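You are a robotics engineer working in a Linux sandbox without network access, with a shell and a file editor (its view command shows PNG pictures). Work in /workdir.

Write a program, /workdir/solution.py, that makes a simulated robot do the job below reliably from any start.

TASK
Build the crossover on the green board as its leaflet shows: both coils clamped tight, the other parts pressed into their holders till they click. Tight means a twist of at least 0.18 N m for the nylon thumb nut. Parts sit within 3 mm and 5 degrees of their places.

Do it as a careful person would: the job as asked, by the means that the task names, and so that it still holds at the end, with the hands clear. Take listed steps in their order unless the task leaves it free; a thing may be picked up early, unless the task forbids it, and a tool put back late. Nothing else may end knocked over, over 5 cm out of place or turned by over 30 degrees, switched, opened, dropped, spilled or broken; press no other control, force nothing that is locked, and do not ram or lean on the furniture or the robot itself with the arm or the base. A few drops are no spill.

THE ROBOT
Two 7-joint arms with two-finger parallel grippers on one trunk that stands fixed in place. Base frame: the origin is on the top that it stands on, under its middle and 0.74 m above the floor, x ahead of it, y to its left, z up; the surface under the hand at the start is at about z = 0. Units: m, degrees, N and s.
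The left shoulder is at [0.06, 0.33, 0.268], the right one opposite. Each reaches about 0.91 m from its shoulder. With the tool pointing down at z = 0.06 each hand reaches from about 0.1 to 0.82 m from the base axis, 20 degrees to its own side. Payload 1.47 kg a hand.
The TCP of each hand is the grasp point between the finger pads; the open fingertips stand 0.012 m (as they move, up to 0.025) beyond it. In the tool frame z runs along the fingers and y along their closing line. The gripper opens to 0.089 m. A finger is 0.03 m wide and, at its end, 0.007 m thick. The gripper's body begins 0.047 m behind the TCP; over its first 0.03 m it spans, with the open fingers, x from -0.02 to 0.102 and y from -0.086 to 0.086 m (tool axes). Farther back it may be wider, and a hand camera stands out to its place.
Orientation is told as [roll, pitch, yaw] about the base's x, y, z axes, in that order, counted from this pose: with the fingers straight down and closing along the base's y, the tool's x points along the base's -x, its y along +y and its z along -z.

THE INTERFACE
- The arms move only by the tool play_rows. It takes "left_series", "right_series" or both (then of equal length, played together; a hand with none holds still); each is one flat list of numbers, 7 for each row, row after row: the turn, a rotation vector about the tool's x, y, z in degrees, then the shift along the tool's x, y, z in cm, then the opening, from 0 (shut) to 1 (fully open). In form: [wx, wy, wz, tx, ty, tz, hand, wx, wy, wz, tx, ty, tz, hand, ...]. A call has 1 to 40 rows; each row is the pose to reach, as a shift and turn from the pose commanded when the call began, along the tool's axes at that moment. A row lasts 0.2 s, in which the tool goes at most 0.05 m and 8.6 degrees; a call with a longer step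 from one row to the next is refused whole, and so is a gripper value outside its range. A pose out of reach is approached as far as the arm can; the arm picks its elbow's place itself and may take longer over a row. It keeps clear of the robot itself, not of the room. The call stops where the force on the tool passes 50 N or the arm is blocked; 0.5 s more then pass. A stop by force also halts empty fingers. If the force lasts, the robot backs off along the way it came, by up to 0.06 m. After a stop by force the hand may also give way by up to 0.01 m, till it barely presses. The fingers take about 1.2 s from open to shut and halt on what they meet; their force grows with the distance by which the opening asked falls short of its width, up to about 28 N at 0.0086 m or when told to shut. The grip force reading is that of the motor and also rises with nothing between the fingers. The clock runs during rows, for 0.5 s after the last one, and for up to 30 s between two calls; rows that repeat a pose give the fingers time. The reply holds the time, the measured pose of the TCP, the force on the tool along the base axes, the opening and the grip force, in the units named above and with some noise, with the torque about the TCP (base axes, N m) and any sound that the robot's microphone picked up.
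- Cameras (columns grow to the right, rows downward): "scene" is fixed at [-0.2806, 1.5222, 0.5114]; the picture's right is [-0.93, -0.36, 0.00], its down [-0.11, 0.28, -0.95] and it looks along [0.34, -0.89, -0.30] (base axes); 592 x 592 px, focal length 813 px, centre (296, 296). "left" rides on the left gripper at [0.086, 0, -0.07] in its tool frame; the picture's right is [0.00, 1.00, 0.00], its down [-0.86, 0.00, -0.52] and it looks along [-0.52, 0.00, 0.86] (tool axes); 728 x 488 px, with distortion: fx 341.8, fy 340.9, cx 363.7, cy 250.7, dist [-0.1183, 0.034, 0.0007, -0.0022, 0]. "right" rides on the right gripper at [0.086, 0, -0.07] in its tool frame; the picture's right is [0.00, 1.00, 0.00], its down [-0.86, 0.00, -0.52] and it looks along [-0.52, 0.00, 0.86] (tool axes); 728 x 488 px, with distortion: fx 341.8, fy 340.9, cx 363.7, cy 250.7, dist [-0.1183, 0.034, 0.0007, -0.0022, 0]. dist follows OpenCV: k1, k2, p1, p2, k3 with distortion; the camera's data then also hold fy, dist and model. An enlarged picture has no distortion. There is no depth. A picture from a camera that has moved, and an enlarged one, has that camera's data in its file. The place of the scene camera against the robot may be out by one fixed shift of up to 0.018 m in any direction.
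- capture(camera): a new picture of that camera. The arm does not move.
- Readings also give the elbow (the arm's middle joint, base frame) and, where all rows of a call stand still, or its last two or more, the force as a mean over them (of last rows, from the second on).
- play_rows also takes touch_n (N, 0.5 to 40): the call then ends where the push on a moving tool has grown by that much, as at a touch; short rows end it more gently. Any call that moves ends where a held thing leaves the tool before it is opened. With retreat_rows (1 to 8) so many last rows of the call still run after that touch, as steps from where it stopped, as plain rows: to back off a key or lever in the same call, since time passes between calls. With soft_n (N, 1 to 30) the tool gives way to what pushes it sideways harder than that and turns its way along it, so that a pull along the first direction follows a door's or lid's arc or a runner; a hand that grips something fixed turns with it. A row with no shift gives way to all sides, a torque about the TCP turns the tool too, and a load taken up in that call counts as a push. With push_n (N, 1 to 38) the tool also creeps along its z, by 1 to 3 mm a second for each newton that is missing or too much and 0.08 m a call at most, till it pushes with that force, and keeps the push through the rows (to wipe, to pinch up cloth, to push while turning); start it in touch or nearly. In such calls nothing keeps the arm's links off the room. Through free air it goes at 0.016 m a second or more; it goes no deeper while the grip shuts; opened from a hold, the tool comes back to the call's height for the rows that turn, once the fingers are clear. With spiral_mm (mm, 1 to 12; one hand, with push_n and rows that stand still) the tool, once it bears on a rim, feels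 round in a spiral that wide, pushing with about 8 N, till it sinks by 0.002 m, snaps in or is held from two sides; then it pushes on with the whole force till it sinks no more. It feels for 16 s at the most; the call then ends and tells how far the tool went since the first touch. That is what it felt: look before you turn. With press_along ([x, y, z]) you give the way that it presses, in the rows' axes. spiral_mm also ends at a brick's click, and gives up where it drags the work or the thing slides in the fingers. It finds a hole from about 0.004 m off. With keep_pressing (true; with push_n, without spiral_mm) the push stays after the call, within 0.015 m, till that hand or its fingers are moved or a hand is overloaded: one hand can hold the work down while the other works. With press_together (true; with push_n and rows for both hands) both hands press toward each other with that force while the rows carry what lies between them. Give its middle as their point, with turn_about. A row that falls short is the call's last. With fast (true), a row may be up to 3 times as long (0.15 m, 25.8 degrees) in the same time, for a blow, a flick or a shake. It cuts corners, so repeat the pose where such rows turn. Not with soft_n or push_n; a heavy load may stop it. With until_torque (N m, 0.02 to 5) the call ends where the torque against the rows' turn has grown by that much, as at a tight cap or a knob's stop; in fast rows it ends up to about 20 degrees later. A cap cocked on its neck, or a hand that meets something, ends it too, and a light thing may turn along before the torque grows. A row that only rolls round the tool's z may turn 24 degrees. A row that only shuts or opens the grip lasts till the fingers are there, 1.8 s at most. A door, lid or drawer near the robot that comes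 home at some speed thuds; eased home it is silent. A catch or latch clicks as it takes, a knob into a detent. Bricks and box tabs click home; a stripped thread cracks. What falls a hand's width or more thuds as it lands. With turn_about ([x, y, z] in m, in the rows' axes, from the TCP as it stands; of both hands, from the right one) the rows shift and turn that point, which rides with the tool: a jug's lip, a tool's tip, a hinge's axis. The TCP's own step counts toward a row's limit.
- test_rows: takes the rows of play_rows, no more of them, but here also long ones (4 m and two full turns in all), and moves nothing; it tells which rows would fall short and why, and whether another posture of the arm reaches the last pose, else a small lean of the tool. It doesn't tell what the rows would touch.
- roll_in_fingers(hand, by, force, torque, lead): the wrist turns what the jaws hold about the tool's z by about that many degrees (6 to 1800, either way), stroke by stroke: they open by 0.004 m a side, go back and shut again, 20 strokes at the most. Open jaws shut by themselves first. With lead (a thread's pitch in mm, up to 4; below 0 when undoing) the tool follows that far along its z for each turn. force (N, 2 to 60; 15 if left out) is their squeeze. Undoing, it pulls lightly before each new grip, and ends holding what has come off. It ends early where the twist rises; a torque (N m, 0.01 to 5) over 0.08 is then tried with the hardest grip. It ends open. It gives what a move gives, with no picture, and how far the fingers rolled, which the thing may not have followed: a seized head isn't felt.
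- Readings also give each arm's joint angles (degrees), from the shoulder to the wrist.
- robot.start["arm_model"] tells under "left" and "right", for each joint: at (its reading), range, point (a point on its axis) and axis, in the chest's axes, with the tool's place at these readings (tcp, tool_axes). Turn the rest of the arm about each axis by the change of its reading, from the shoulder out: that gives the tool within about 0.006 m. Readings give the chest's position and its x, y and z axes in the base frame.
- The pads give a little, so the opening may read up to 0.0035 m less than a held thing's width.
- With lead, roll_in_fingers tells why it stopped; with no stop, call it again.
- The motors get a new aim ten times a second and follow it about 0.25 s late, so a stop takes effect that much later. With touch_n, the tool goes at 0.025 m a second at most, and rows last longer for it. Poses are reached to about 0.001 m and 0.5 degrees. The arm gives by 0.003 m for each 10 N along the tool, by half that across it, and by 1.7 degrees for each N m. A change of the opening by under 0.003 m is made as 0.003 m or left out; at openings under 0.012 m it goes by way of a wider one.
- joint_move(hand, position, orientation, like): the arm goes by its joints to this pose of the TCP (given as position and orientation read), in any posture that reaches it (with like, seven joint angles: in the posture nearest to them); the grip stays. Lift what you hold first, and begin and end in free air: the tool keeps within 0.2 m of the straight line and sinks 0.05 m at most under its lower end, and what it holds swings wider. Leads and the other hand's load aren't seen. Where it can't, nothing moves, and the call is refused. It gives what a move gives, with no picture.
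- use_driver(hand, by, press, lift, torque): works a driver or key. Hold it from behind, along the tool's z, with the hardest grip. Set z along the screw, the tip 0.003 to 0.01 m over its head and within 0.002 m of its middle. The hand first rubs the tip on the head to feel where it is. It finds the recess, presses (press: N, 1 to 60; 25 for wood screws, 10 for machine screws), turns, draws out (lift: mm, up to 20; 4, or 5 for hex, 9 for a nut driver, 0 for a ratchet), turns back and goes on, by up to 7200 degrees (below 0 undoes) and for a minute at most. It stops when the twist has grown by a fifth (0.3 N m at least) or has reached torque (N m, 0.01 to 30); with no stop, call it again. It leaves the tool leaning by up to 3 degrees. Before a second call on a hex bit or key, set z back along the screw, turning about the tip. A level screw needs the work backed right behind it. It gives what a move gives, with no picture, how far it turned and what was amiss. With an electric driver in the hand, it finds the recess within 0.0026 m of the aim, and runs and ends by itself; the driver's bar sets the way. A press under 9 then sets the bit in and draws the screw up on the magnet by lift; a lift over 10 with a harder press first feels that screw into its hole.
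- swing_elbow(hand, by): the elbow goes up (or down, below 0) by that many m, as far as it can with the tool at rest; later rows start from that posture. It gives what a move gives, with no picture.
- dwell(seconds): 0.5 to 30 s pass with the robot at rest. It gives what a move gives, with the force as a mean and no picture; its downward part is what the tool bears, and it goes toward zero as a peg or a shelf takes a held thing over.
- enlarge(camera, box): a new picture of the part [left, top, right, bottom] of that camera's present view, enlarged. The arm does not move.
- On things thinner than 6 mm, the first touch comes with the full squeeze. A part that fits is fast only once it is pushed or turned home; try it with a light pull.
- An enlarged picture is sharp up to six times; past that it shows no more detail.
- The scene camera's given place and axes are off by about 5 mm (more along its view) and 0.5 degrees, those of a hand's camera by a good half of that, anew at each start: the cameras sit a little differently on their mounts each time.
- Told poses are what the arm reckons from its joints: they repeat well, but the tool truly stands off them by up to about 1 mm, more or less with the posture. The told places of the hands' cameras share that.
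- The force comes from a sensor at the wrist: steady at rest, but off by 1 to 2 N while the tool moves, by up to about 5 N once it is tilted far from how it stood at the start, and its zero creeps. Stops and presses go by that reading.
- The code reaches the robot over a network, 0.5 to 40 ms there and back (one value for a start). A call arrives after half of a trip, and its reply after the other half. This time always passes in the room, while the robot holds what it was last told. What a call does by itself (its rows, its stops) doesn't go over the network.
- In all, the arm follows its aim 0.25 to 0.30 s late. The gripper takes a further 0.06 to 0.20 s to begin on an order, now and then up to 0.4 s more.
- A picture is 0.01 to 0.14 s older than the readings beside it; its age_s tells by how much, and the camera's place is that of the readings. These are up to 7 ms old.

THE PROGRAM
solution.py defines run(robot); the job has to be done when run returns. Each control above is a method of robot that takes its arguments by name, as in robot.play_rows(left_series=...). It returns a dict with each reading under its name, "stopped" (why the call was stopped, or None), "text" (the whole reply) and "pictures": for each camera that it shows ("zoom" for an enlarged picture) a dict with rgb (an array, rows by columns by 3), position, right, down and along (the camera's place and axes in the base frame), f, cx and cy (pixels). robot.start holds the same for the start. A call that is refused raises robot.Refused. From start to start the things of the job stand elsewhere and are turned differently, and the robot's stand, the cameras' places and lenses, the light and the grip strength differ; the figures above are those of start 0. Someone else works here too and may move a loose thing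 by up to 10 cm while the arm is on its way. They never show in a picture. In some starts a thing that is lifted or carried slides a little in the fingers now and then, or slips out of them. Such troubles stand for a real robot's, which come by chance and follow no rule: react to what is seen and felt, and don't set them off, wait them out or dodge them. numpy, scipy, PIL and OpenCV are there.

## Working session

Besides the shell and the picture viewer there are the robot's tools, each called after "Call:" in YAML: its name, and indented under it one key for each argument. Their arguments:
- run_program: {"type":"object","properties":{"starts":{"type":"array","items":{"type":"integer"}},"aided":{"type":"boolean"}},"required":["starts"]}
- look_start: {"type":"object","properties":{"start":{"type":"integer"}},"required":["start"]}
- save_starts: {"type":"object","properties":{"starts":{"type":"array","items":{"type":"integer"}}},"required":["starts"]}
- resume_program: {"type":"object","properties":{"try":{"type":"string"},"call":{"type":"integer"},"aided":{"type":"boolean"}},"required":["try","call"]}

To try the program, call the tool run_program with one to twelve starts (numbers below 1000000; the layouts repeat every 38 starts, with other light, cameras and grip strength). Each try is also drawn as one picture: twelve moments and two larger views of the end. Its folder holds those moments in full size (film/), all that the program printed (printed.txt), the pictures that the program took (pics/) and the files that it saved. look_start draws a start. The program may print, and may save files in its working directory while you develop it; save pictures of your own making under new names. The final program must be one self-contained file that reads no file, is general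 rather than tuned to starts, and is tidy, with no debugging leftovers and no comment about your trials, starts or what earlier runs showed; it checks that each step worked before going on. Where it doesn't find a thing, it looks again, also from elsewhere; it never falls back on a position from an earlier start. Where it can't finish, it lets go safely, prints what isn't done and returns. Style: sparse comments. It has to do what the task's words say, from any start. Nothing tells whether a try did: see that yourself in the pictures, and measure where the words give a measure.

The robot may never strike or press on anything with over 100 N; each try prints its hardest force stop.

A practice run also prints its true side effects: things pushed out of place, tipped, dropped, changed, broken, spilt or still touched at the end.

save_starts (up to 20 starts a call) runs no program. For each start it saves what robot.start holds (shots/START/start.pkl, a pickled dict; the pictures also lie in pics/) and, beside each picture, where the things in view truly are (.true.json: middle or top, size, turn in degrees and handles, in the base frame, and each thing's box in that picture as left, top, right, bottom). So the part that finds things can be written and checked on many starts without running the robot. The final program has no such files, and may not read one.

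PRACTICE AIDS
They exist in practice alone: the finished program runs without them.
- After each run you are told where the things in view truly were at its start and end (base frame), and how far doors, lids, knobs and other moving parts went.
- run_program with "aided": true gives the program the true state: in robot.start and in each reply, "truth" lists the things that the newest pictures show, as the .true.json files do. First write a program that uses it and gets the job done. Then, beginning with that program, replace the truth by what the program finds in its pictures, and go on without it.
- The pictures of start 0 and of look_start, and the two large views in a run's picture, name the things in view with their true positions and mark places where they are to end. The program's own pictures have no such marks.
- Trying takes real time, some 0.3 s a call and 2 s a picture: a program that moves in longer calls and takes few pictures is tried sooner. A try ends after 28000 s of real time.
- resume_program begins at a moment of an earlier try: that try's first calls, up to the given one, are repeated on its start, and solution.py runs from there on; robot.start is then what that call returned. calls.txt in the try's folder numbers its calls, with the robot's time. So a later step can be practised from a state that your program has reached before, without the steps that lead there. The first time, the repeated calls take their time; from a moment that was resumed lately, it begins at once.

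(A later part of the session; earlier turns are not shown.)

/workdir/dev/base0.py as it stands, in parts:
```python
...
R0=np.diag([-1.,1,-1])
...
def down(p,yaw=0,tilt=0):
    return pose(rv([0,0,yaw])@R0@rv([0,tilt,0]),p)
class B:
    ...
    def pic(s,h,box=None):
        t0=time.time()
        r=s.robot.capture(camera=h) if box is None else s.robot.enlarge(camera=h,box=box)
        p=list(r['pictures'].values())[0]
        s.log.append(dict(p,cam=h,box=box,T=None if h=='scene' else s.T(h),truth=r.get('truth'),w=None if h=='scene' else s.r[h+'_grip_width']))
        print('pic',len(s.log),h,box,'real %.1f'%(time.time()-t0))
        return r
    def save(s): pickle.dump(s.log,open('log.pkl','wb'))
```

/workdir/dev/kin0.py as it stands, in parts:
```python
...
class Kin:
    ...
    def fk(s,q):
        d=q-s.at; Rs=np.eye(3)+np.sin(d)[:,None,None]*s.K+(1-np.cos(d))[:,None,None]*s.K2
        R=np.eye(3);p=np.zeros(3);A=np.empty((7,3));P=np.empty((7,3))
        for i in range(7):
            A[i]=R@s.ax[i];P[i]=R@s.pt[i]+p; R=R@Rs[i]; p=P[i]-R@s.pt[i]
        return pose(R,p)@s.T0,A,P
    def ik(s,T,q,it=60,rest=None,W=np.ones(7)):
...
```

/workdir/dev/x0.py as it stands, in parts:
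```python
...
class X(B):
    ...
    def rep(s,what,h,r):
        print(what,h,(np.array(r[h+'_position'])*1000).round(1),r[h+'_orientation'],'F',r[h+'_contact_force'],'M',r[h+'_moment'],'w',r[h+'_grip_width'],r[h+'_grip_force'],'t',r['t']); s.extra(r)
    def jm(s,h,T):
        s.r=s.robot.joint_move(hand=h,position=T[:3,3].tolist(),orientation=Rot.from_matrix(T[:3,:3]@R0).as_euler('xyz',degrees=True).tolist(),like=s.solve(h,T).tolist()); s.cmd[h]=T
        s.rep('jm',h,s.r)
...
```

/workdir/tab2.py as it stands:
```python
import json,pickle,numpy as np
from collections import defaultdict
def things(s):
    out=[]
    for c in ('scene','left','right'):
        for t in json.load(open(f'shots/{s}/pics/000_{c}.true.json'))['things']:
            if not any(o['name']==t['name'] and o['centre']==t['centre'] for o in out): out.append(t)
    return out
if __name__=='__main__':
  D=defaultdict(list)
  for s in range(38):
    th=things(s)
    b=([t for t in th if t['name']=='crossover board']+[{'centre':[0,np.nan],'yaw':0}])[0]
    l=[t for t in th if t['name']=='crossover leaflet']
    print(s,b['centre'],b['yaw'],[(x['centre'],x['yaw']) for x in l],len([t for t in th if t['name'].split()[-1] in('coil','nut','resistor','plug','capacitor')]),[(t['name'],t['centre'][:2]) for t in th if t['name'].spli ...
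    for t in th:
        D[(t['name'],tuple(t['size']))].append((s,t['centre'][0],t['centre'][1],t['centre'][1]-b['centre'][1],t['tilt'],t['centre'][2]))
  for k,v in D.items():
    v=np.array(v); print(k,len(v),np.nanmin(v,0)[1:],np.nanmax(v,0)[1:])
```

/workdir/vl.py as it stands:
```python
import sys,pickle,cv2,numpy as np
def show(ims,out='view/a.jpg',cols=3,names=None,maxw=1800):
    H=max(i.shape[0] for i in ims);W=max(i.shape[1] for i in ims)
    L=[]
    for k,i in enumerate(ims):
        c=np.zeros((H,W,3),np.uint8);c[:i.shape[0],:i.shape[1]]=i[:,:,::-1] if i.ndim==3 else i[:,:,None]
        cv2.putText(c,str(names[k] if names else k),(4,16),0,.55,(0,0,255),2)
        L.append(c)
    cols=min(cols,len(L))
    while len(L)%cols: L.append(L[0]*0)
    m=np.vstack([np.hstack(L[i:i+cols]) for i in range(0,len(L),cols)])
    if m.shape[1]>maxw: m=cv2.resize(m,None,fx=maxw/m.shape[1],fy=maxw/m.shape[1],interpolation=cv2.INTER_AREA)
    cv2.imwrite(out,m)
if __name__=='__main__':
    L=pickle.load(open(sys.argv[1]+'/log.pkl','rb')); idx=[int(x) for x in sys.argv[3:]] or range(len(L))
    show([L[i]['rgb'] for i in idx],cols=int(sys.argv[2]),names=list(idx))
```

```bash
cd /workdir; python3 tab2.py | cut -c1-330 | tail -32; python3 -c "
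import json;print(json.dumps(json.load(open('shots/0/pics/000_right.true.json')),indent=0)[:1500])"; ls start0/pics
```

```text
23 [0.3, -0.13, 0.035] -90.0 [([0.598, -0.207, 0.133], -93.0)] 11 []
24 [0.3, 0.17, 0.035] -90.0 [([0.607, 0.115, 0.133], -94.0)] 12 []
25 [0.3, -0.13, 0.035] -90.0 [([0.615, -0.09, 0.133], -86.0)] 12 [('felt pad', [0.385, -0.54]), ('felt pad', [0.465, -0.595])]
26 [0.3, -0.13, 0.035] -90.0 [([0.59, -0.154, 0.133], -90.0)] 12 [('felt pad', [0.385, -0.54]), ('felt pad', [0.465, -0.595])]
27 [0.3, -0.13, 0.035] -90.0 [([0.589, -0.103, 0.133], -87.0)] 12 []
28 [0, nan] 0 [] 12 [('window brace', [0.239, -0.685]), ('window brace', [0.291, -0.685]), ('brace rack', [0.265, -0.685]), ('felt pad', [0.38, -0.735])]
29 [0.3, -0.03, 0.035] -90.0 [([0.623, 0.017, 0.133], -91.0)] 12 [('felt pad', [0.385, -0.44]), ('window brace', [0.291, -0.485])]
30 [0.25, -0.18, 0.035] -90.0 [([0.534, -0.186, 0.133], -82.0)] 11 [('felt pad', [0.335, -0.59]), ('felt pad', [0.415, -0.645])]
31 [0, nan] 0 [([0.624, 0.243, 0.133], -91.0)] 11 [('felt pad', [0.385, -0.14]), ('felt pad', [0.465, -0.195]), ('window brace', [0.291, -0.185]), ('felt pad', [0.38, -0.235])]
32 [0.3, -0.03, 0.035] -90.0 [([0.603, -0.031, 0.133], -94.0)] 12 []
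33 [0.3, -0.08, 0.035] -90.0 [([0.601, -0.042, 0.133], -93.0)] 12 [('felt pad', [0.385, -0.49]), ('window brace', [0.291, -0.535])]
34 [0.3, -0.08, 0.035] -90.0 [([0.602, -0.118, 0.133], -93.0)] 11 []
35 [0.3, 0.27, 0.035] -90.0 [([0.597, 0.266, 0.133], -95.0)] 12 [('felt pad', [0.385, -0.14]), ('window brace', [0.291, -0.185])]
36 [0.3, -0.23, 0.035] -90.0 [([0.614, -0.231, 0.133], -92.0)] 10 [('felt pad', [0.385, -0.64]), ('window brace', [0.291, -0.685]), ('window brace', [0.239, -0.685]), ('felt pad', [0.465, -0.695])]
37 [0, nan] 0 [] 12 [('felt pad', [0.465, -0.445]), ('felt pad', [0.385, -0.39]), ('felt pad', [0.38, -0.485]), ('window brace', [0.291, -0.435])]
('large coil', (0.058, 0.058, 0.028)) 38 [ 0.023 -0.088 -0.046  0.     0.014] [0.551 0.599 0.418 0.    0.014]
('small coil', (0.044, 0.044, 0.02)) 36 [ 0.114 -0.469 -0.341  0.     0.01 ] [ 0.446  0.186 -0.011  0.     0.01 ]
('nylon thumb nut', (0.026, 0.026, 0.016)) 74 [ 0.009 -0.518 -0.356  0.     0.008] [0.549 0.637 0.394 0.    0.008]
('ceramic resistor', (0.06, 0.014, 0.019)) 38 [ 9.0e-02 -4.5e-02  8.5e-02  9.0e+01  7.0e-03] [5.22e-01 6.78e-01 4.35e-01 9.00e+01 7.00e-03]
('ceramic resistor', (0.046, 0.012, 0.018)) 37 [ 1.60e-02 -5.29e-01 -3.49e-01  9.00e+01  6.00e-03] [5.55e-01 1.74e-01 1.00e-03 9.00e+01 6.00e-03]
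('terminal plug', (0.026, 0.014, 0.022)) 74 [ 2.80e-02 -4.53e-01 -3.67e-01  9.00e+01  7.00e-03] [5.03e-01 5.63e-01 4.12e-01 9.00e+01 7.00e-03]
('film capacitor', (0.042, 0.022, 0.032)) 34 [-3.90e-02 -4.90e-01 -3.44e-01  9.00e+01  1.10e-02] [4.78e-01 3.01e-01 2.70e-02 9.00e+01 1.10e-02]
('film capacitor', (0.032, 0.016, 0.026)) 36 [ 4.20e-02 -3.01e-01 -1.71e-01  9.00e+01  8.00e-03] [4.93e-01 8.09e-01 4.39e-01 9.00e+01 8.00e-03]
('round capacitor', (0.03, 0.03, 0.046)) 38 [ 2.70e-02 -5.06e-01 -3.36e-01  9.00e+01  1.50e-02] [5.30e-01 2.13e-01 9.50e-02 9.00e+01 1.50e-02]
('round capacitor', (0.022, 0.022, 0.036)) 37 [-2.40e-02 -3.69e-01  9.00e-03  9.00e+01  1.10e-02] [5.16e-01 4.77e-01 3.89e-01 9.00e+01 1.10e-02]
('crossover leaflet', (0.42, 0.193, 0.265)) 35 [ 0.498 -0.262 -0.131  0.     0.133] [0.624 0.266 0.111 0.    0.133]
('crossover board', (0.25, 0.16, 0.046)) 33 [ 0.25  -0.23   0.     0.     0.035] [0.3   0.37  0.    0.    0.035]
('diaphragm', (0.058, 0.058, 0.018)) 1 [0.105 0.98  0.76  0.    0.009] [0.105 0.98  0.76  0.    0.009]
('felt pad', (0.054, 0.054, 0.02)) 38 [ 0.28  -0.735 -0.505  0.     0.01 ] [ 0.465 -0.04  -0.41   0.     0.01 ]
('window brace', (0.103, 0.009, 0.076)) 15 [ 0.191 -0.685 -0.455  0.     0.047] [ 0.291 -0.085 -0.455  0.     0.047]
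('brace rack', (0.13, 0.1, 0.027)) 2 [ 0.165 -0.685    nan  0.     0.014] [ 0.265 -0.535    nan  0.     0.014]
('driver cover', (0.112, 0.112, 0.044)) 3 [0.29  0.675 0.755 0.    0.022] [0.29  0.825 0.755 0.    0.022]
{
"time_s": 0.0,
"things": [
{
"name": "large coil",
"centre": [
0.378,
0.571,
0.014
],
"size": [
0.058,
0.058,
0.028
],
"yaw": -75.0,
"tilt": 0,
"foot_top_z": [
0.0,
0.028
]
},
{
"name": "small coil",
"centre": [
0.304,
0.025,
0.01
],
"size": [
0.044,
0.044,
0.02
],
"yaw": 157.0,
"tilt": 0,
"foot_top_z": [
0.0,
0.02
],
"box": [
281,
-12,
321,
-1
]
},
{
"name": "nylon thumb nut",
"centre": [
0.383,
0.209,
0.008
],
"size": [
0.026,
0.026,
0.016
],
"yaw": -150.0,
"tilt": 0,
"foot_top_z": [
0.0,
0.016
],
"box": [
494,
59,
528,
92
]
},
{
"name": "nylon thumb nut",
"centre": [
0.093,
0.57,
0.008
],
"size": [
0.026,
0.026,
0.016
],
"yaw": 161.0,
"tilt": 0,
"foot_top_z": [
0.0,
0.016
]
},
{
"name": "ceramic resistor",
"centre": [
0.194,
0.613,
0.007
],
"size": [
0.06,
0.014,
0.019
],
"yaw": -113.0,
"tilt": 90,
"foot_top_z": [
0.0,
0.014
]
},
{
"name": "ceramic resistor",
"centre": [
0.242,
-0.095,
0.006
],
"size": [
0.046,
0.012,
0.018
],
"yaw": -6.0,
"tilt": 90,
"foot_top_z": [
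0.0,
0.012
]
},
{
"name": "terminal plug",
"centre": [
0.447,
-0.103,
0.007
],
"size": [
0.026,
0.014,
0.022
],
"yaw": 143.0,
"tilt": 90,
"foot_top_z": [
0.0,
0.014
],
"box": [
164,
125,
200,
163
]
},
{
"name": "terminal plug",
"centre": [
0.321,
0.453,
0.007
],
"size": [
0.026,
0.014,
0.022
],
"yaw": -58.0,
"tilt": 90,
"foot_top_z": [
0.0,
0.014
]
},
{
"name": "film capacitor",
"centre": [
-0.039,
0.103,
0.011
],
"size": [
0.042,
0.022,
0.032
],
"yaw": 139.0,
"tilt": 90,
"foot_top_z": [
0.0,
0.022
]
},
{
"n
000_left.json
000_left.png
000_right.json
000_right.png
000_scene.json
000_scene.png/workdir/tab2.py:19: RuntimeWarning: All-NaN slice encountered
  v=np.array(v); print(k,len(v),np.nanmin(v,0)[1:],np.nanmax(v,0)[1:])
```

View /workdir/shots/0/pics/000_right.png

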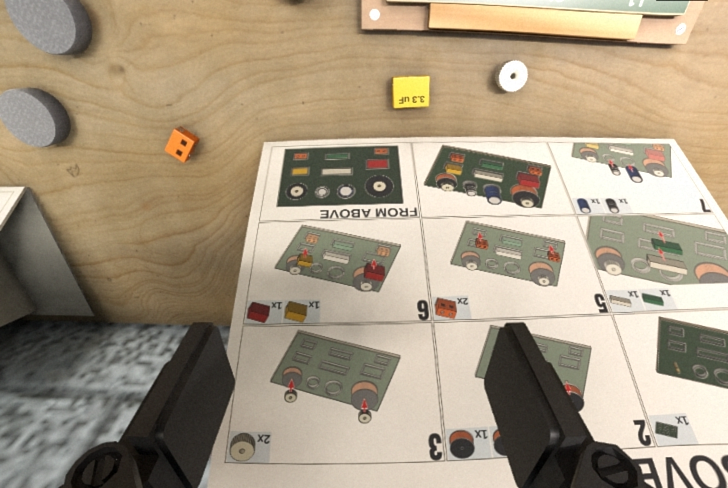

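View /workdir/shots/0/pics/000_scene.png

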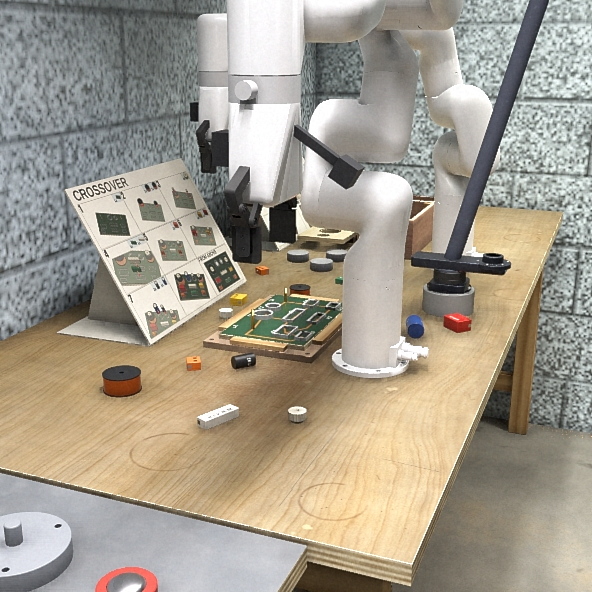

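```bash
cd /workdir; cat > /tmp/a.py <<'E'
import sys; sys.path.insert(0,'/workdir/dev'); sys.path.insert(0,'/workdir')
from kin0 import *
from tab2 import things
st=pickle.load(open('shots/1/start.pkl','rb'))
m=st['arm_model']['left']
print(m['range'])
k=Kin(m,np.array([0,0,.268]))
F,A,P=k.fk(np.zeros(7)); print(F,A,P)
F,A,P=k.fk(np.radians([0,0,0,90,0,90,0])); print(F,A,P)
rng=np.random.default_rng(0)
for r in (.09,.12,.15,.18,.2,.22,.72,.74,.76,.8):
    S=[]
    for i in range(150):
        q=rng.uniform(np.maximum(k.lo,-3.1),np.minimum(k.hi,3.1))
        q,n=k.ik(down([.06+r,.33,.05],90),q,it=80)
        if n<1e-3:S.append(np.degrees(q))
    print(r,len(S)); 
    for q in sorted(S,key=lambda q:abs(q[2]))[:4]: print('   ',q.round(0))
print(sorted(set(tuple(t['centre'][:2]) for s in range(38) for t in things(s) if t['name']=='crossover board')))
E
python3 /tmp/a.py
```

```text
[[-175.0, 175.0], [-116.0, 118.0], [-175.0, 175.0], [-3.0, 181.0], [-175.0, 175.0], [-95.0, 178.0], [-175.0, 175.0]]
[[-1.      0.0001 -0.     -0.041 ]
 [-0.0001 -1.      0.0001  0.33  ]
 [-0.      0.0001  1.      1.1504]
 [ 0.      0.      0.      1.    ]] [[ 0.      0.     -1.    ]
 [-0.      1.      0.    ]
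 [-0.     -0.0001 -1.    ]
 [-0.0001  1.     -0.    ]
 [ 0.0001 -0.     -1.    ]
 [ 0.      1.     -0.0001]
 [ 0.     -0.0001 -1.    ]] [[ 0.06    0.33    0.268 ]
 [ 0.06    0.33    0.268 ]
 [ 0.06    0.3299  0.561 ]
 [ 0.1125  0.33    0.561 ]
 [ 0.0349  0.33    0.9036]
 [ 0.0349  0.33    0.9036]
 [-0.0411  0.33    1.0006]]
[[ 1.     -0.      0.      0.531 ]
 [-0.     -1.     -0.0001  0.33  ]
 [ 0.      0.0001 -1.      0.3918]
 [ 0.      0.      0.      1.    ]] [[ 0.      0.     -1.    ]
 [-0.      1.      0.    ]
 [-0.     -0.0001 -1.    ]
 [-0.0001  1.     -0.    ]
 [-1.     -0.0001 -0.0001]
 [-0.0001  1.     -0.0001]
 [-0.      0.0001  1.    ]] [[0.06   0.33   0.268 ]
 [0.06   0.33   0.268 ]
 [0.06   0.3299 0.561 ]
 [0.1125 0.33   0.561 ]
 [0.4551 0.3301 0.6386]
 [0.4551 0.3301 0.6386]
 [0.531  0.33   0.5416]]
0.09 12
    [ 10. -24.  -6. 174. 175. -29.  99.]
    [ 10. -24.  -6. 174. 175. -29.  99.]
    [ -10.  -24.    6.  174. -175.  -29.   81.]
    [ -10.  -24.    6.  174. -175.  -29.   81.]
0.12 20
    [ -11.  -17.    8.  169. -175.  -28.   82.]
    [ 11. -17.  -8. 169. 175. -28.  98.]
    [ 11. -17.  -8. 169. 175. -28.  98.]
    [ -11.  -17.    8.  169. -175.  -28.   82.]
0.15 29
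    [ 16. -11. -14. 163. 175. -27.  98.]
    [ 44. -14. -35. 164. 163. -28. 114.]
    [ 74. -26. -56. 167. 140. -35. 145.]
    [ -76.  -28.   57.  168. -139.  -36.   32.]
0.18 37
    [ 55.  -8. -50. 158. 167. -28. 107.]
    [ -38.  -70.   66.  181.   67.   69. -129.]
    [ 39. -71. -67. 181. -68.  71. -50.]
    [ -86.  -26.   69.  162. -136.  -36.   33.]
0.2 45
    [ 20. -40. -34. 181. -34.  40. -69.]
    [ -21.  -41.   36.  181.   36.   40. -112.]
    [ 29. -45. -47. 180. -46.  45. -61.]
    [ -29.  -45.   47.  180.   47.   45. -119.]
0.22 51
    [  3. -30.  -5. 178.  -5.  32. -87.]
    [ -5. -30.   7. 178.   7.  32. -94.]
    [  7. -30. -10. 178. -10.  32. -84.]
    [ -11.  -31.   16.  178.   15.   32. -100.]
0.72 41
    [ -1.  70.   2.  36.  -2.  74. -89.]
    [  0.  84.  -3.  10.   3.  86. -90.]
    [  1.  70.  -3.  36.   3.  74. -91.]
    [ -2.  70.   7.  36.  -7.  74. -88.]
0.74 0
0.76 0
0.8 0
[(0.25, -0.18), (0.25, 0.22), (0.3, -0.23), (0.3, -0.18), (0.3, -0.13), (0.3, -0.08), (0.3, -0.03), (0.3, 0.02), (0.3, 0.07), (0.3, 0.17), (0.3, 0.27), (0.3, 0.37)]
```

```bash
cd /workdir; cat xb.sh; cat > dev/e6.py <<'E'
def run(robot):
    b=X(robot);h='left';k=b.K[h]
    print('T0',time.time())
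    b.jm('right',down([.3,-.4,.33],180))
    b.jm(h,down([.3,.4,.33],180))
    T=down([.06+.16*.7,.33+.16*.7,.15],45+180)
    q,n=k.ik(T,np.radians([-45,-15,0,165,170,-28,0]));print(n,np.degrees(q))
    try:
        b.r=robot.joint_move(hand=h,position=T[:3,3].tolist(),orientation=Rot.from_matrix(T[:3,:3]@R0).as_euler('xyz',degrees=True).tolist(),like=np.degrees(q).tolist());b.cmd[h]=T
        b.rep('jm',h,b.r);print(b.r['left_joint angles'])
    except robot.Refused as e: print('refused',e);return
    b.pic('scene')
    for w in(1,.4):
      for r in(.18,.15,.13,.11,.09):
        o=[]
        for yaw in(0,45,90,110,135):
            U=down([.06+r*.707,.33+r*.707,.03],45+180+yaw)
            D=np.linalg.inv(T)@U
            row=[*np.degrees(Rot.from_matrix(D[:3,:3]).as_rotvec()),*(D[:3,3]*100),w]
            t=robot.test_rows(left_series=[float(x) for x in row])['text']
            o.append('ok' if 'every row is in reach' in t else t[t.find('short'):][:130].replace('\n',' '))
        print(w,r,o)
    print('T1',time.time())
    b.save()
E
sh xb.sh dev/e6.py
```

```text
cat dev/base0.py > solution.py; tail -n +3 dev/kin0.py >> solution.py; cat dev/x0.py $1 >> solution.py
```

Call:
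run_program:
  starts: [1,2,5]

```text
start 1: the program ran to its end; ended at 12 s after 54 calls; force stops 0; side effects: none; picture: runs/010_start1/film.png
truly, at the start (base frame, m): large coil middle [0.412, 0.196, 0.014], turned 63.0 degrees; small coil middle [0.344, -0.303, 0.01], turned 62.0 degrees; nylon thumb nut middle [0.331, -0.232, 0.008], turned 147.0 degrees; nylon thumb nut middle [0.226, 0.364, 0.008], turned -178.0 degrees; ceramic resistor middle [0.429, 0.269, 0.007], turned -169.0 degrees; ceramic resistor middle [0.4, -0.224, 0.006], turned 98.0 degrees; terminal plug middle [0.081, -0.203, 0.007], turned -161.0 degrees; terminal plug middle [0.282, 0.272, 0.007], turned 172.0 degrees; film capacitor middle [0.478, -0.236, 0.011], turned 93.0 degrees; film capacitor middle [0.137, -0.124, 0.008], turned -15.0 degrees; round capacitor middle [0.215, -0.24, 0.015], turned -35.0 degrees; round capacitor middle [0.193, 0.223, 0.011], turned 7.0 degrees; crossover board middle [0.3, -0.03, 0.035], turned -90.0 degrees; crossover leaflet middle [0.601, 0.062, 0.133], turned -98.0 degrees; felt pad middle [0.385, -0.44, 0.01], turned 90.0 degrees
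truly, at the end (base frame, m): large coil middle [0.412, 0.196, 0.014], turned 63.0 degrees; small coil middle [0.344, -0.303, 0.01], turned 62.0 degrees; nylon thumb nut middle [0.331, -0.232, 0.008], turned 147.0 degrees; nylon thumb nut middle [0.226, 0.364, 0.008], turned -178.0 degrees; ceramic resistor middle [0.429, 0.269, 0.007], turned -169.0 degrees; ceramic resistor middle [0.4, -0.224, 0.006], turned 98.0 degrees; terminal plug middle [0.081, -0.203, 0.007], turned -161.0 degrees; terminal plug middle [0.282, 0.272, 0.007], turned 172.0 degrees; film capacitor middle [0.478, -0.236, 0.011], turned 93.0 degrees; film capacitor middle [0.137, -0.124, 0.008], turned -15.0 degrees; round capacitor middle [0.215, -0.24, 0.015], turned -35.0 degrees; round capacitor middle [0.193, 0.223, 0.011], turned 7.0 degrees; window brace middle [0.291, -0.485, 0.047], turned -90.0 degrees; window brace middle [0.239, -0.485, 0.047], turned -90.0 degrees; felt pad middle [0.385, -0.44, 0.01], turned 90.0 degrees; brace rack middle [0.265, -0.485, 0.014], turned -90.0 degrees
et the robot's body; short by 0.07 m and 56.0 degrees; no clear posture reaches the last pose", "short: row 1 (row 1: the arm would meet the robot's body; short by 0.079 m and 77.0 degrees; no clear posture reaches the last pos"]
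0.4 0.18 ['ok', 'ok', 'ok', 'ok', 'ok']
0.4 0.15 ['ok', 'ok', "short: row 1 (row 1: the arm would meet the robot's body; short by 0.023 m and 17.0 degrees; no clear posture reaches the last pos", "short: row 1 (row 1: the arm would meet the robot's body; short by 0.039 m and 36.0 degrees; no clear posture reaches the last pos", "short: row 1 (row 1: the arm would meet the robot's body; short by 0.053 m and 60.0 degrees; another posture of the arm reaches th"]
0.4 0.13 ['ok', 'ok', "short: row 1 (row 1: the arm would meet the robot's body; short by 0.037 m and 27.0 degrees; no clear posture reaches the last pos", "short: row 1 (row 1: the arm would meet the robot's body; short by 0.051 m and 45.0 degrees; no clear posture reaches the last pos", "short: row 1 (row 1: the arm would meet the robot's body; short by 0.062 m and 68.0 degrees; another posture of the arm reaches th"]
0.4 0.11 ["short: row 1 (row 1: the arm would meet the robot's body; short by 0.047 m and 0.0 degrees; no clear posture reaches the last pose", "short: row 1 (row 1: the arm would meet the robot's body; short by 0.05 m and 17.0 degrees; no clear posture reaches the last pose", "short: row 1 (row 1: the arm would meet the robot's body; short by 0.048 m and 34.0 degrees; no clear posture reaches the last pos", "short: row 1 (row 1: the arm would meet the robot's body; short by 0.059 m and 50.0 degrees; no clear posture reaches the last pos", "short: row 1 (row 1: the arm would meet the robot's body; short by 0.07 m and 74.0 degrees; no clear posture reaches the last pose"]
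0.4 0.09 ["short: row 1 (row 1: the arm would meet the robot's body; short by 0.065 m and 0.0 degrees; no clear posture reaches the last pose", "short: row 1 (row 1: the arm would meet the robot's body; short by 0.069 m and 22.0 degrees; no clear posture reaches the last pos", "short: row 1 (row 1: the arm would meet the robot's body; short by 0.061 m and 40.0 degrees; no clear posture reaches the last pos", "short: row 1 (row 1: the arm would meet the robot's body; short by 0.07 m and 56.0 degrees; no clear posture reaches the last pose", "short: row 1 (row 1: the arm would meet the robot's body; short by 0.079 m and 77.0 degrees; no clear posture reaches the last pos"]
T1 1798250609.7417831

start 2: the program ran to its end; ended at 13 s after 54 calls; force stops 0; side effects: none; picture: runs/010_start2/film.png
truly, at the start (base frame, m): large coil middle [0.174, 0.248, 0.014], turned -115.0 degrees; small coil middle [0.348, -0.448, 0.01], turned -163.0 degrees; nylon thumb nut middle [0.27, -0.362, 0.008], turned -73.0 degrees; nylon thumb nut middle [0.283, 0.063, 0.008], turned 100.0 degrees; ceramic resistor middle [0.456, 0.058, 0.007], turned -177.0 degrees; ceramic resistor middle [0.434, -0.226, 0.006], turned 89.0 degrees; terminal plug middle [0.181, -0.338, 0.007], turned 46.0 degrees; terminal plug middle [0.43, -0.047, 0.007], turned -56.0 degrees; film capacitor middle [0.466, -0.355, 0.011], turned 54.0 degrees; round capacitor middle [0.19, -0.441, 0.015], turned 77.0 degrees; round capacitor middle [0.468, 0.132, 0.011], turned -111.0 degrees; crossover board middle [0.3, -0.13, 0.035], turned -90.0 degrees; crossover leaflet middle [0.621, -0.194, 0.133], turned -88.0 degrees
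truly, at the end (base frame, m): large coil middle [0.174, 0.248, 0.014], turned -115.0 degrees; small coil middle [0.348, -0.448, 0.01], turned -163.0 degrees; nylon thumb nut middle [0.27, -0.362, 0.008], turned -73.0 degrees; nylon thumb nut middle [0.283, 0.063, 0.008], turned 100.0 degrees; ceramic resistor middle [0.456, 0.058, 0.007], turned -177.0 degrees; ceramic resistor middle [0.434, -0.226, 0.006], turned 89.0 degrees; terminal plug middle [0.181, -0.338, 0.007], turned 46.0 degrees; terminal plug middle [0.43, -0.047, 0.007], turned -56.0 degrees; film capacitor middle [0.466, -0.355, 0.011], turned 54.0 degrees; film capacitor middle [0.109, 0.024, 0.008], turned -124.0 degrees; round capacitor middle [0.19, -0.441, 0.015], turned 77.0 degrees; round capacitor middle [0.468, 0.132, 0.011], turned -111.0 degrees; diaphragm middle [0.155, 0.63, 0.009], turned 90.0 degrees; driver cover middle [0.29, 0.625, 0.022], turned -90.0 degrees; window brace middle [0.291, -0.585, 0.047], turned -90.0 degrees; window brace middle [0.239, -0.585, 0.047], turned -90.0 degrees
et the robot's body; short by 0.07 m and 56.0 degrees; no clear posture reaches the last pose", "short: row 1 (row 1: the arm would meet the robot's body; short by 0.079 m and 77.0 degrees; no clear posture reaches the last pos"]
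0.4 0.18 ['ok', 'ok', 'ok', 'ok', 'ok']
0.4 0.15 ['ok', 'ok', "short: row 1 (row 1: the arm would meet the robot's body; short by 0.023 m and 17.0 degrees; no clear posture reaches the last pos", "short: row 1 (row 1: the arm would meet the robot's body; short by 0.039 m and 36.0 degrees; no clear posture reaches the last pos", "short: row 1 (row 1: the arm would meet the robot's body; short by 0.053 m and 60.0 degrees; another posture of the arm reaches th"]
0.4 0.13 ['ok', 'ok', "short: row 1 (row 1: the arm would meet the robot's body; short by 0.037 m and 27.0 degrees; no clear posture reaches the last pos", "short: row 1 (row 1: the arm would meet the robot's body; short by 0.051 m and 45.0 degrees; no clear posture reaches the last pos", "short: row 1 (row 1: the arm would meet the robot's body; short by 0.062 m and 68.0 degrees; no clear posture reaches the last pos"]
0.4 0.11 ["short: row 1 (row 1: the arm would meet the robot's body; short by 0.049 m and 0.0 degrees; no clear posture reaches the last pose", "short: row 1 (row 1: the arm would meet the robot's body; short by 0.05 m and 17.0 degrees; no clear posture reaches the last pose", "short: row 1 (row 1: the arm would meet the robot's body; short by 0.048 m and 34.0 degrees; no clear posture reaches the last pos", "short: row 1 (row 1: the arm would meet the robot's body; short by 0.059 m and 50.0 degrees; no clear posture reaches the last pos", "short: row 1 (row 1: the arm would meet the robot's body; short by 0.07 m and 74.0 degrees; no clear posture reaches the last pose"]
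0.4 0.09 ["short: row 1 (row 1: the arm would meet the robot's body; short by 0.065 m and 0.0 degrees; no clear posture reaches the last pose", "short: row 1 (row 1: the arm would meet the robot's body; short by 0.07 m and 23.0 degrees; no clear posture reaches the last pose", "short: row 1 (row 1: the arm would meet the robot's body; short by 0.062 m and 40.0 degrees; no clear posture reaches the last pos", "short: row 1 (row 1: the arm would meet the robot's body; short by 0.07 m and 56.0 degrees; no clear posture reaches the last pose", "short: row 1 (row 1: the arm would meet the robot's body; short by 0.079 m and 77.0 degrees; no clear posture reaches the last pos"]
T1 1798250609.5774956

start 5: the program ran to its end; ended at 12 s after 54 calls; force stops 0; side effects: none; picture: runs/010_start5/film.png
truly, at the start (base frame, m): large coil middle [0.5, 0.151, 0.014], turned -100.0 degrees; small coil middle [0.427, -0.329, 0.01], turned -84.0 degrees; nylon thumb nut middle [0.405, -0.459, 0.008], turned -34.0 degrees; nylon thumb nut middle [0.21, 0.21, 0.008], turned -162.0 degrees; ceramic resistor middle [0.314, 0.305, 0.007], turned -67.0 degrees; ceramic resistor middle [0.206, -0.4, 0.006], turned 114.0 degrees; terminal plug middle [0.422, -0.106, 0.007], turned 82.0 degrees; terminal plug middle [0.369, 0.044, 0.007], turned -114.0 degrees; film capacitor middle [0.347, -0.373, 0.011], turned 131.0 degrees; film capacitor middle [0.082, -0.108, 0.008], turned -92.0 degrees; round capacitor middle [0.424, -0.185, 0.015], turned -15.0 degrees; round capacitor middle [0.19, 0.078, 0.011], turned 74.0 degrees; crossover board middle [0.3, -0.13, 0.035], turned -90.0 degrees; crossover leaflet middle [0.587, -0.261, 0.133], turned -88.0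 degrees
truly, at the end (base frame, m): large coil middle [0.5, 0.151, 0.014], turned -100.0 degrees; small coil middle [0.427, -0.329, 0.01], turned -84.0 degrees; nylon thumb nut middle [0.405, -0.459, 0.008], turned -34.0 degrees; nylon thumb nut middle [0.21, 0.21, 0.008], turned -162.0 degrees; ceramic resistor middle [0.314, 0.305, 0.007], turned -67.0 degrees; ceramic resistor middle [0.206, -0.4, 0.006], turned 114.0 degrees; terminal plug middle [0.422, -0.106, 0.007], turned 82.0 degrees; terminal plug middle [0.369, 0.044, 0.007], turned -114.0 degrees; film capacitor middle [0.347, -0.373, 0.011], turned 131.0 degrees; film capacitor middle [0.082, -0.108, 0.008], turned -92.0 degrees; round capacitor middle [0.424, -0.185, 0.015], turned -15.0 degrees; round capacitor middle [0.19, 0.078, 0.011], turned 74.0 degrees; window brace middle [0.291, -0.585, 0.047], turned -90.0 degrees; window brace middle [0.239, -0.585, 0.047], turned -90.0 degrees; felt pad middle [0.385, -0.54, 0.01], turned 90.0 degrees; brace rack middle [0.265, -0.585, 0.014], turned -90.0 degrees
eet the robot's body; short by 0.07 m and 56.0 degrees; no clear posture reaches the last pose", "short: row 1 (row 1: the arm would meet the robot's body; short by 0.079 m and 77.0 degrees; no clear posture reaches the last pos"]
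0.4 0.18 ['ok', 'ok', 'ok', 'ok', 'ok']
0.4 0.15 ['ok', 'ok', "short: row 1 (row 1: the arm would meet the robot's body; short by 0.023 m and 17.0 degrees; no clear posture reaches the last pos", "short: row 1 (row 1: the arm would meet the robot's body; short by 0.039 m and 36.0 degrees; no clear posture reaches the last pos", "short: row 1 (row 1: the arm would meet the robot's body; short by 0.053 m and 60.0 degrees; another posture of the arm reaches th"]
0.4 0.13 ['ok', 'ok', "short: row 1 (row 1: the arm would meet the robot's body; short by 0.037 m and 27.0 degrees; no clear posture reaches the last pos", "short: row 1 (row 1: the arm would meet the robot's body; short by 0.051 m and 45.0 degrees; no clear posture reaches the last pos", "short: row 1 (row 1: the arm would meet the robot's body; short by 0.062 m and 68.0 degrees; no clear posture reaches the last pos"]
0.4 0.11 ["short: row 1 (row 1: the arm would meet the robot's body; short by 0.049 m and 0.0 degrees; no clear posture reaches the last pose", "short: row 1 (row 1: the arm would meet the robot's body; short by 0.05 m and 17.0 degrees; no clear posture reaches the last pose", "short: row 1 (row 1: the arm would meet the robot's body; short by 0.048 m and 34.0 degrees; no clear posture reaches the last pos", "short: row 1 (row 1: the arm would meet the robot's body; short by 0.059 m and 50.0 degrees; no clear posture reaches the last pos", "short: row 1 (row 1: the arm would meet the robot's body; short by 0.07 m and 74.0 degrees; no clear posture reaches the last pose"]
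0.4 0.09 ["short: row 1 (row 1: the arm would meet the robot's body; short by 0.065 m and 0.0 degrees; no clear posture reaches the last pose", "short: row 1 (row 1: the arm would meet the robot's body; short by 0.069 m and 22.0 degrees; no clear posture reaches the last pos", "short: row 1 (row 1: the arm would meet the robot's body; short by 0.061 m and 40.0 degrees; no clear posture reaches the last pos", "short: row 1 (row 1: the arm would meet the robot's body; short by 0.07 m and 56.0 degrees; no clear posture reaches the last pose", "short: row 1 (row 1: the arm would meet the robot's body; short by 0.079 m and 77.0 degrees; no clear posture reaches the last pos"]
T1 1798250609.641401
```

```bash
cd /workdir; cut -c1-220 runs/010_start1/printed.txt | head -12; grep -h "^T[01]" runs/010_*/printed.txt; grep -E "^(1|0.4) " runs/010_start1/printed.txt | sed -E 's/short: row 1 \(row 1: the arm would meet the robot.s body; //g; s/no clear posture[^"]*/NO/g; s/another posture[^"]*/OTHER/g'; ls runs/010_start1 runs/010_start1/film; head -8 runs/010_start1/calls.txt | cut -c1-200
```

```text
T0 1798250595.988369
jm right [ 300.3 -400.1  329.9] [0.0, 0.0, -179.9] F [0.2, -0.1, 0.1] M [0.0, 0.04, 0.0] w 0.0888 0.0 t 3.4
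jm left [299.9 400.6 329.6] [-0.1, 0.0, -179.9] F [0.0, 0.1, -0.2] M [-0.02, 0.0, 0.01] w 0.0888 0.1 t 6.9
6.248581623865902e-07 [  17.0095  -39.6951  -39.4953  157.8449  151.4417  -58.2198 -134.3762]
jm left [172.1 442.  150.1] [0.1, 0.0, -135.1] F [0.0, 0.0, 0.0] M [-0.01, 0.0, 0.0] w 0.0888 0.1 t 11.1
[18.9, -40.9, -40.4, 158.1, 150.3, -59.0, -132.6]
pic 1 scene None real 0.7
1 0.18 ['ok', 'ok', 'ok', 'ok', 'ok']
1 0.15 ['ok', 'ok', "short: row 1 (row 1: the arm would meet the robot's body; short by 0.023 m and 17.0 degrees; no clear posture reaches the last pos", "short: row 1 (row 1: the arm would meet the robot's body; short b
1 0.13 ['ok', 'ok', "short: row 1 (row 1: the arm would meet the robot's body; short by 0.037 m and 27.0 degrees; no clear posture reaches the last pos", "short: row 1 (row 1: the arm would meet the robot's body; short b
1 0.11 ["short: row 1 (row 1: the arm would meet the robot's body; short by 0.047 m and 0.0 degrees; no clear posture reaches the last pose", "short: row 1 (row 1: the arm would meet the robot's body; short by 0.05 m and
1 0.09 ["short: row 1 (row 1: the arm would meet the robot's body; short by 0.065 m and 0.0 degrees; no clear posture reaches the last pose", "short: row 1 (row 1: the arm would meet the robot's body; short by 0.069 m an
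T0 1798250595.988369
T1 1798250609.7417831
T0 1798250595.7828066
T1 1798250609.5774956
T0 1798250595.9724848
T1 1798250609.641401
1 0.18 ['ok', 'ok', 'ok', 'ok', 'ok']
1 0.15 ['ok', 'ok', "short by 0.023 m and 17.0 degrees; NO", "short by 0.039 m and 36.0 degrees; NO", "short by 0.053 m and 60.0 degrees; OTHER"]
1 0.13 ['ok', 'ok', "short by 0.037 m and 27.0 degrees; NO", "short by 0.051 m and 45.0 degrees; NO", "short by 0.062 m and 68.0 degrees; OTHER"]
1 0.11 ["short by 0.047 m and 0.0 degrees; NO", "short by 0.05 m and 17.0 degrees; NO", "short by 0.048 m and 34.0 degrees; NO", "short by 0.059 m and 50.0 degrees; NO", "short by 0.07 m and 74.0 degrees; NO"]
1 0.09 ["short by 0.065 m and 0.0 degrees; NO", "short by 0.069 m and 22.0 degrees; NO", "short by 0.061 m and 40.0 degrees; NO", "short by 0.07 m and 56.0 degrees; NO", "short by 0.079 m and 77.0 degrees; NO"]
0.4 0.18 ['ok', 'ok', 'ok', 'ok', 'ok']
0.4 0.15 ['ok', 'ok', "short by 0.023 m and 17.0 degrees; NO", "short by 0.039 m and 36.0 degrees; NO", "short by 0.053 m and 60.0 degrees; OTHER"]
0.4 0.13 ['ok', 'ok', "short by 0.037 m and 27.0 degrees; NO", "short by 0.051 m and 45.0 degrees; NO", "short by 0.062 m and 68.0 degrees; OTHER"]
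0.4 0.11 ["short by 0.047 m and 0.0 degrees; NO", "short by 0.05 m and 17.0 degrees; NO", "short by 0.048 m and 34.0 degrees; NO", "short by 0.059 m and 50.0 degrees; NO", "short by 0.07 m and 74.0 degrees; NO"]
0.4 0.09 ["short by 0.065 m and 0.0 degrees; NO", "short by 0.069 m and 22.0 degrees; NO", "short by 0.061 m and 40.0 degrees; NO", "short by 0.07 m and 56.0 degrees; NO", "short by 0.079 m and 77.0 degrees; NO"]
runs/010_start1:
calls.txt
film
film.png
log.pkl
pics
printed.txt
solution.py

runs/010_start1/film:
00_0s.png
01_0s.png
02_7s.png
03_7s.png
04_7s.png
05_7s.png
06_11s.png
07_11s.png
08_11s.png
09_11s.png
10_12s.png
11_12s.png
1 3.4 s joint_move
2 6.9 s joint_move
3 11.1 s joint_move
4 11.1 s capture
5 11.2 s test_rows
6 11.2 s test_rows
7 11.2 s test_rows
8 11.2 s test_rows
```

View /workdir/runs/010_start1/film.png

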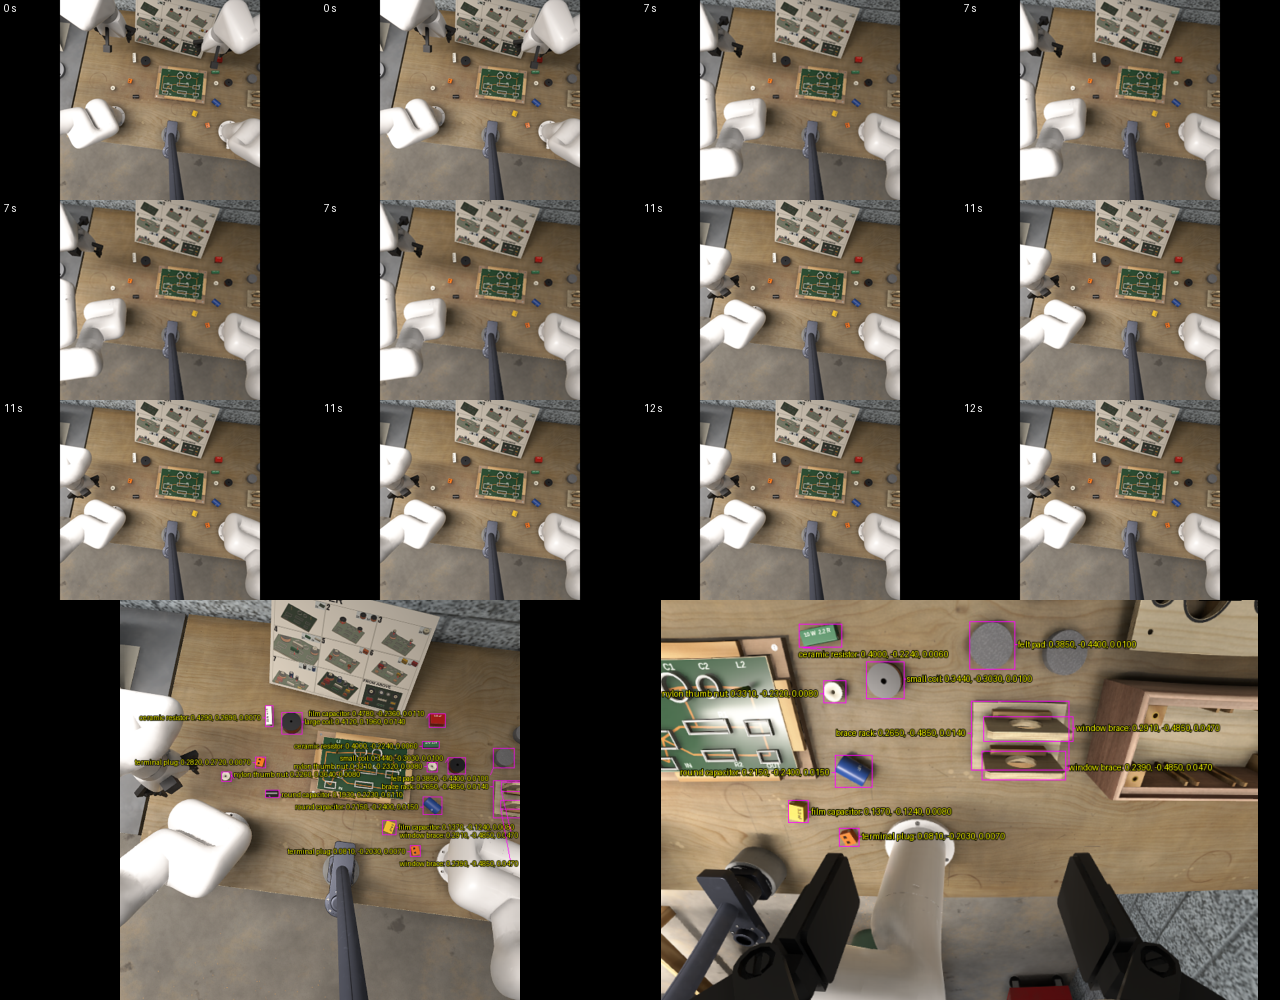

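```bash
cd /workdir; df -h . | tail -1; cat > dev/e7.py <<'E'
def run(robot):
    b=X(robot);h='left';k=b.K[h]
    print([k for k in robot.start])
    b.jm('right',down([.16,-.6,.33],180))
    b.jm(h,down([.3,.4,.33],180))
    b.jm(h,down([.57,.40,.14],90))
    for T in (down([.60,.1,.08],90),down([.3,-.03,.02],90),down([.48,-.2,.14],90)):
        q0=np.array(b.r['left_joint angles'])
        try:
            b.jm(h,T);print(np.array(b.r['left_joint angles'])-q0)
        except robot.Refused as e: print('refused',e)
E
sh xb.sh dev/e7.py
```

```text
/dev/vda        252G  1.7G   80G   3% /
```

Call:
run_program:
  starts: [1]
  aided: true

```text
start 1: the program ran to its end; ended at 14 s after 6 calls; force stops 1, the hardest at 50 N; side effects: xo leaflet is still touched; picture: runs/011_start1/film.png
truly, at the start (base frame, m): large coil middle [0.412, 0.196, 0.014], turned 63.0 degrees; small coil middle [0.344, -0.303, 0.01], turned 62.0 degrees; nylon thumb nut middle [0.331, -0.232, 0.008], turned 147.0 degrees; nylon thumb nut middle [0.226, 0.364, 0.008], turned -178.0 degrees; ceramic resistor middle [0.429, 0.269, 0.007], turned -169.0 degrees; ceramic resistor middle [0.4, -0.224, 0.006], turned 98.0 degrees; terminal plug middle [0.081, -0.203, 0.007], turned -161.0 degrees; terminal plug middle [0.282, 0.272, 0.007], turned 172.0 degrees; film capacitor middle [0.478, -0.236, 0.011], turned 93.0 degrees; film capacitor middle [0.137, -0.124, 0.008], turned -15.0 degrees; round capacitor middle [0.215, -0.24, 0.015], turned -35.0 degrees; round capacitor middle [0.193, 0.223, 0.011], turned 7.0 degrees; crossover board middle [0.3, -0.03, 0.035], turned -90.0 degrees; crossover leaflet middle [0.601, 0.062, 0.133], turned -98.0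 degrees; felt pad middle [0.385, -0.44, 0.01], turned 90.0 degrees
truly, at the end (base frame, m): large coil middle [0.412, 0.196, 0.014], turned 63.0 degrees; small coil middle [0.344, -0.303, 0.01], turned 62.0 degrees; nylon thumb nut middle [0.331, -0.232, 0.008], turned 147.0 degrees; nylon thumb nut middle [0.226, 0.364, 0.008], turned -178.0 degrees; ceramic resistor middle [0.429, 0.269, 0.007], turned -169.0 degrees; ceramic resistor middle [0.4, -0.224, 0.006], turned 98.0 degrees; terminal plug middle [0.081, -0.203, 0.007], turned -161.0 degrees; terminal plug middle [0.282, 0.272, 0.007], turned 172.0 degrees; film capacitor middle [0.432, -0.473, 0.011], turned 76.0 degrees; film capacitor middle [0.137, -0.124, 0.008], turned -15.0 degrees; round capacitor middle [0.215, -0.24, 0.015], turned -35.0 degrees; round capacitor middle [0.193, 0.223, 0.011], turned 7.0 degrees; crossover leaflet middle [0.556, -0.251, 0.133], turned -94.0 degrees; crossover board middle [0.299, -0.03, 0.035], turned -90.0 degrees; felt pad middle [0.385, -0.44, 0.01], turned 90.0 degrees; window brace middle [0.239, -0.485, 0.047], turned -90.0 degrees
['stopped', 'text', 't', 'left_position', 'left_orientation', 'left_contact_force', 'left_moment', 'left_grip_width', 'left_grip_force', 'left_joint angles', 'left_elbow', 'right_position', 'right_orientation', 'right_contact_force', 'right_moment', 'right_grip_width', 'right_grip_force', 'right_joint angles', 'right_elbow', 'chest position', 'chest axes', 'truth', 'pictures', 'arm_model']
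jm right [ 159.8 -600.2  329.7] [-0.1, 0.0, 179.8] F [-0.2, -0.1, -0.1] M [0.01, -0.03, 0.0] w 0.0888 0.0 t 3.3
jm left [300.  400.2 329.8] [0.2, 0.1, -180.0] F [0.2, 0.3, -0.3] M [-0.05, 0.03, 0.01] w 0.0888 0.1 t 6.8
jm left [570.8 400.2 139.3] [0.1, 0.0, 89.9] F [-0.1, 0.1, -0.1] M [-0.01, -0.03, 0.0] w 0.0888 0.1 t 9.2
jm left [600.  100.1  80. ] [0.0, 0.2, 90.1] F [0.0, 1.8, 0.5] M [-0.13, -0.01, 0.02] w 0.0888 0.2 t 10.7
[ 31.8  17.4  -1.  -15.6   0.3  -2.2  30.7]
jm left [350.6 -29.6  33.5] [-0.8, 0.4, 90.3] F [1.4, 1.0, -0.2] M [-0.04, -0.05, -0.06] w 0.0888 0.0 t 12.2
    > stops so far: 1, the hardest at 50 N
    > stopped (left hand): the force on the tool passed its limit at 50 N (the readings are from after the stop); the commanded pose is now the measured one
[ 27.5 -14.3   0.5  32.6  -1.3 -19.   29.5]
jm left [ 479.9 -200.2  140.5] [0.0, 0.0, 89.8] F [-0.3, 0.0, 0.1] M [-0.01, -0.03, 0.0] w 0.0888 0.1 t 14.4
    > stops so far: 1, the hardest at 50 N
[  0.3  30.1   1.4 -69.5  -0.6  40.4  -0.3]
```

```bash
cd /workdir; python3 vl.py runs/009_start1 4; python3 - <<'E'
import pickle
s=pickle.load(open('/workdir/shots/1/start.pkl','rb'))
print({k:(v if not hasattr(v,'shape') else v.shape) for k,v in s['pictures']['left'].items()})
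E
ls runs/009_start1/pics | head -5
```

```text
{'position': (3,), 'right': (3,), 'down': (3,), 'along': (3,), 'f': 341.8, 'cx': 363.7, 'cy': 250.7, 'fy': 340.9, 'dist': (5,), 'model': 'radial', 'age_s': 0.038, 'rgb': (488, 728, 3)}
046_zoom.json
046_zoom.png
050_right.json
050_right.png
058_zoom.json
```

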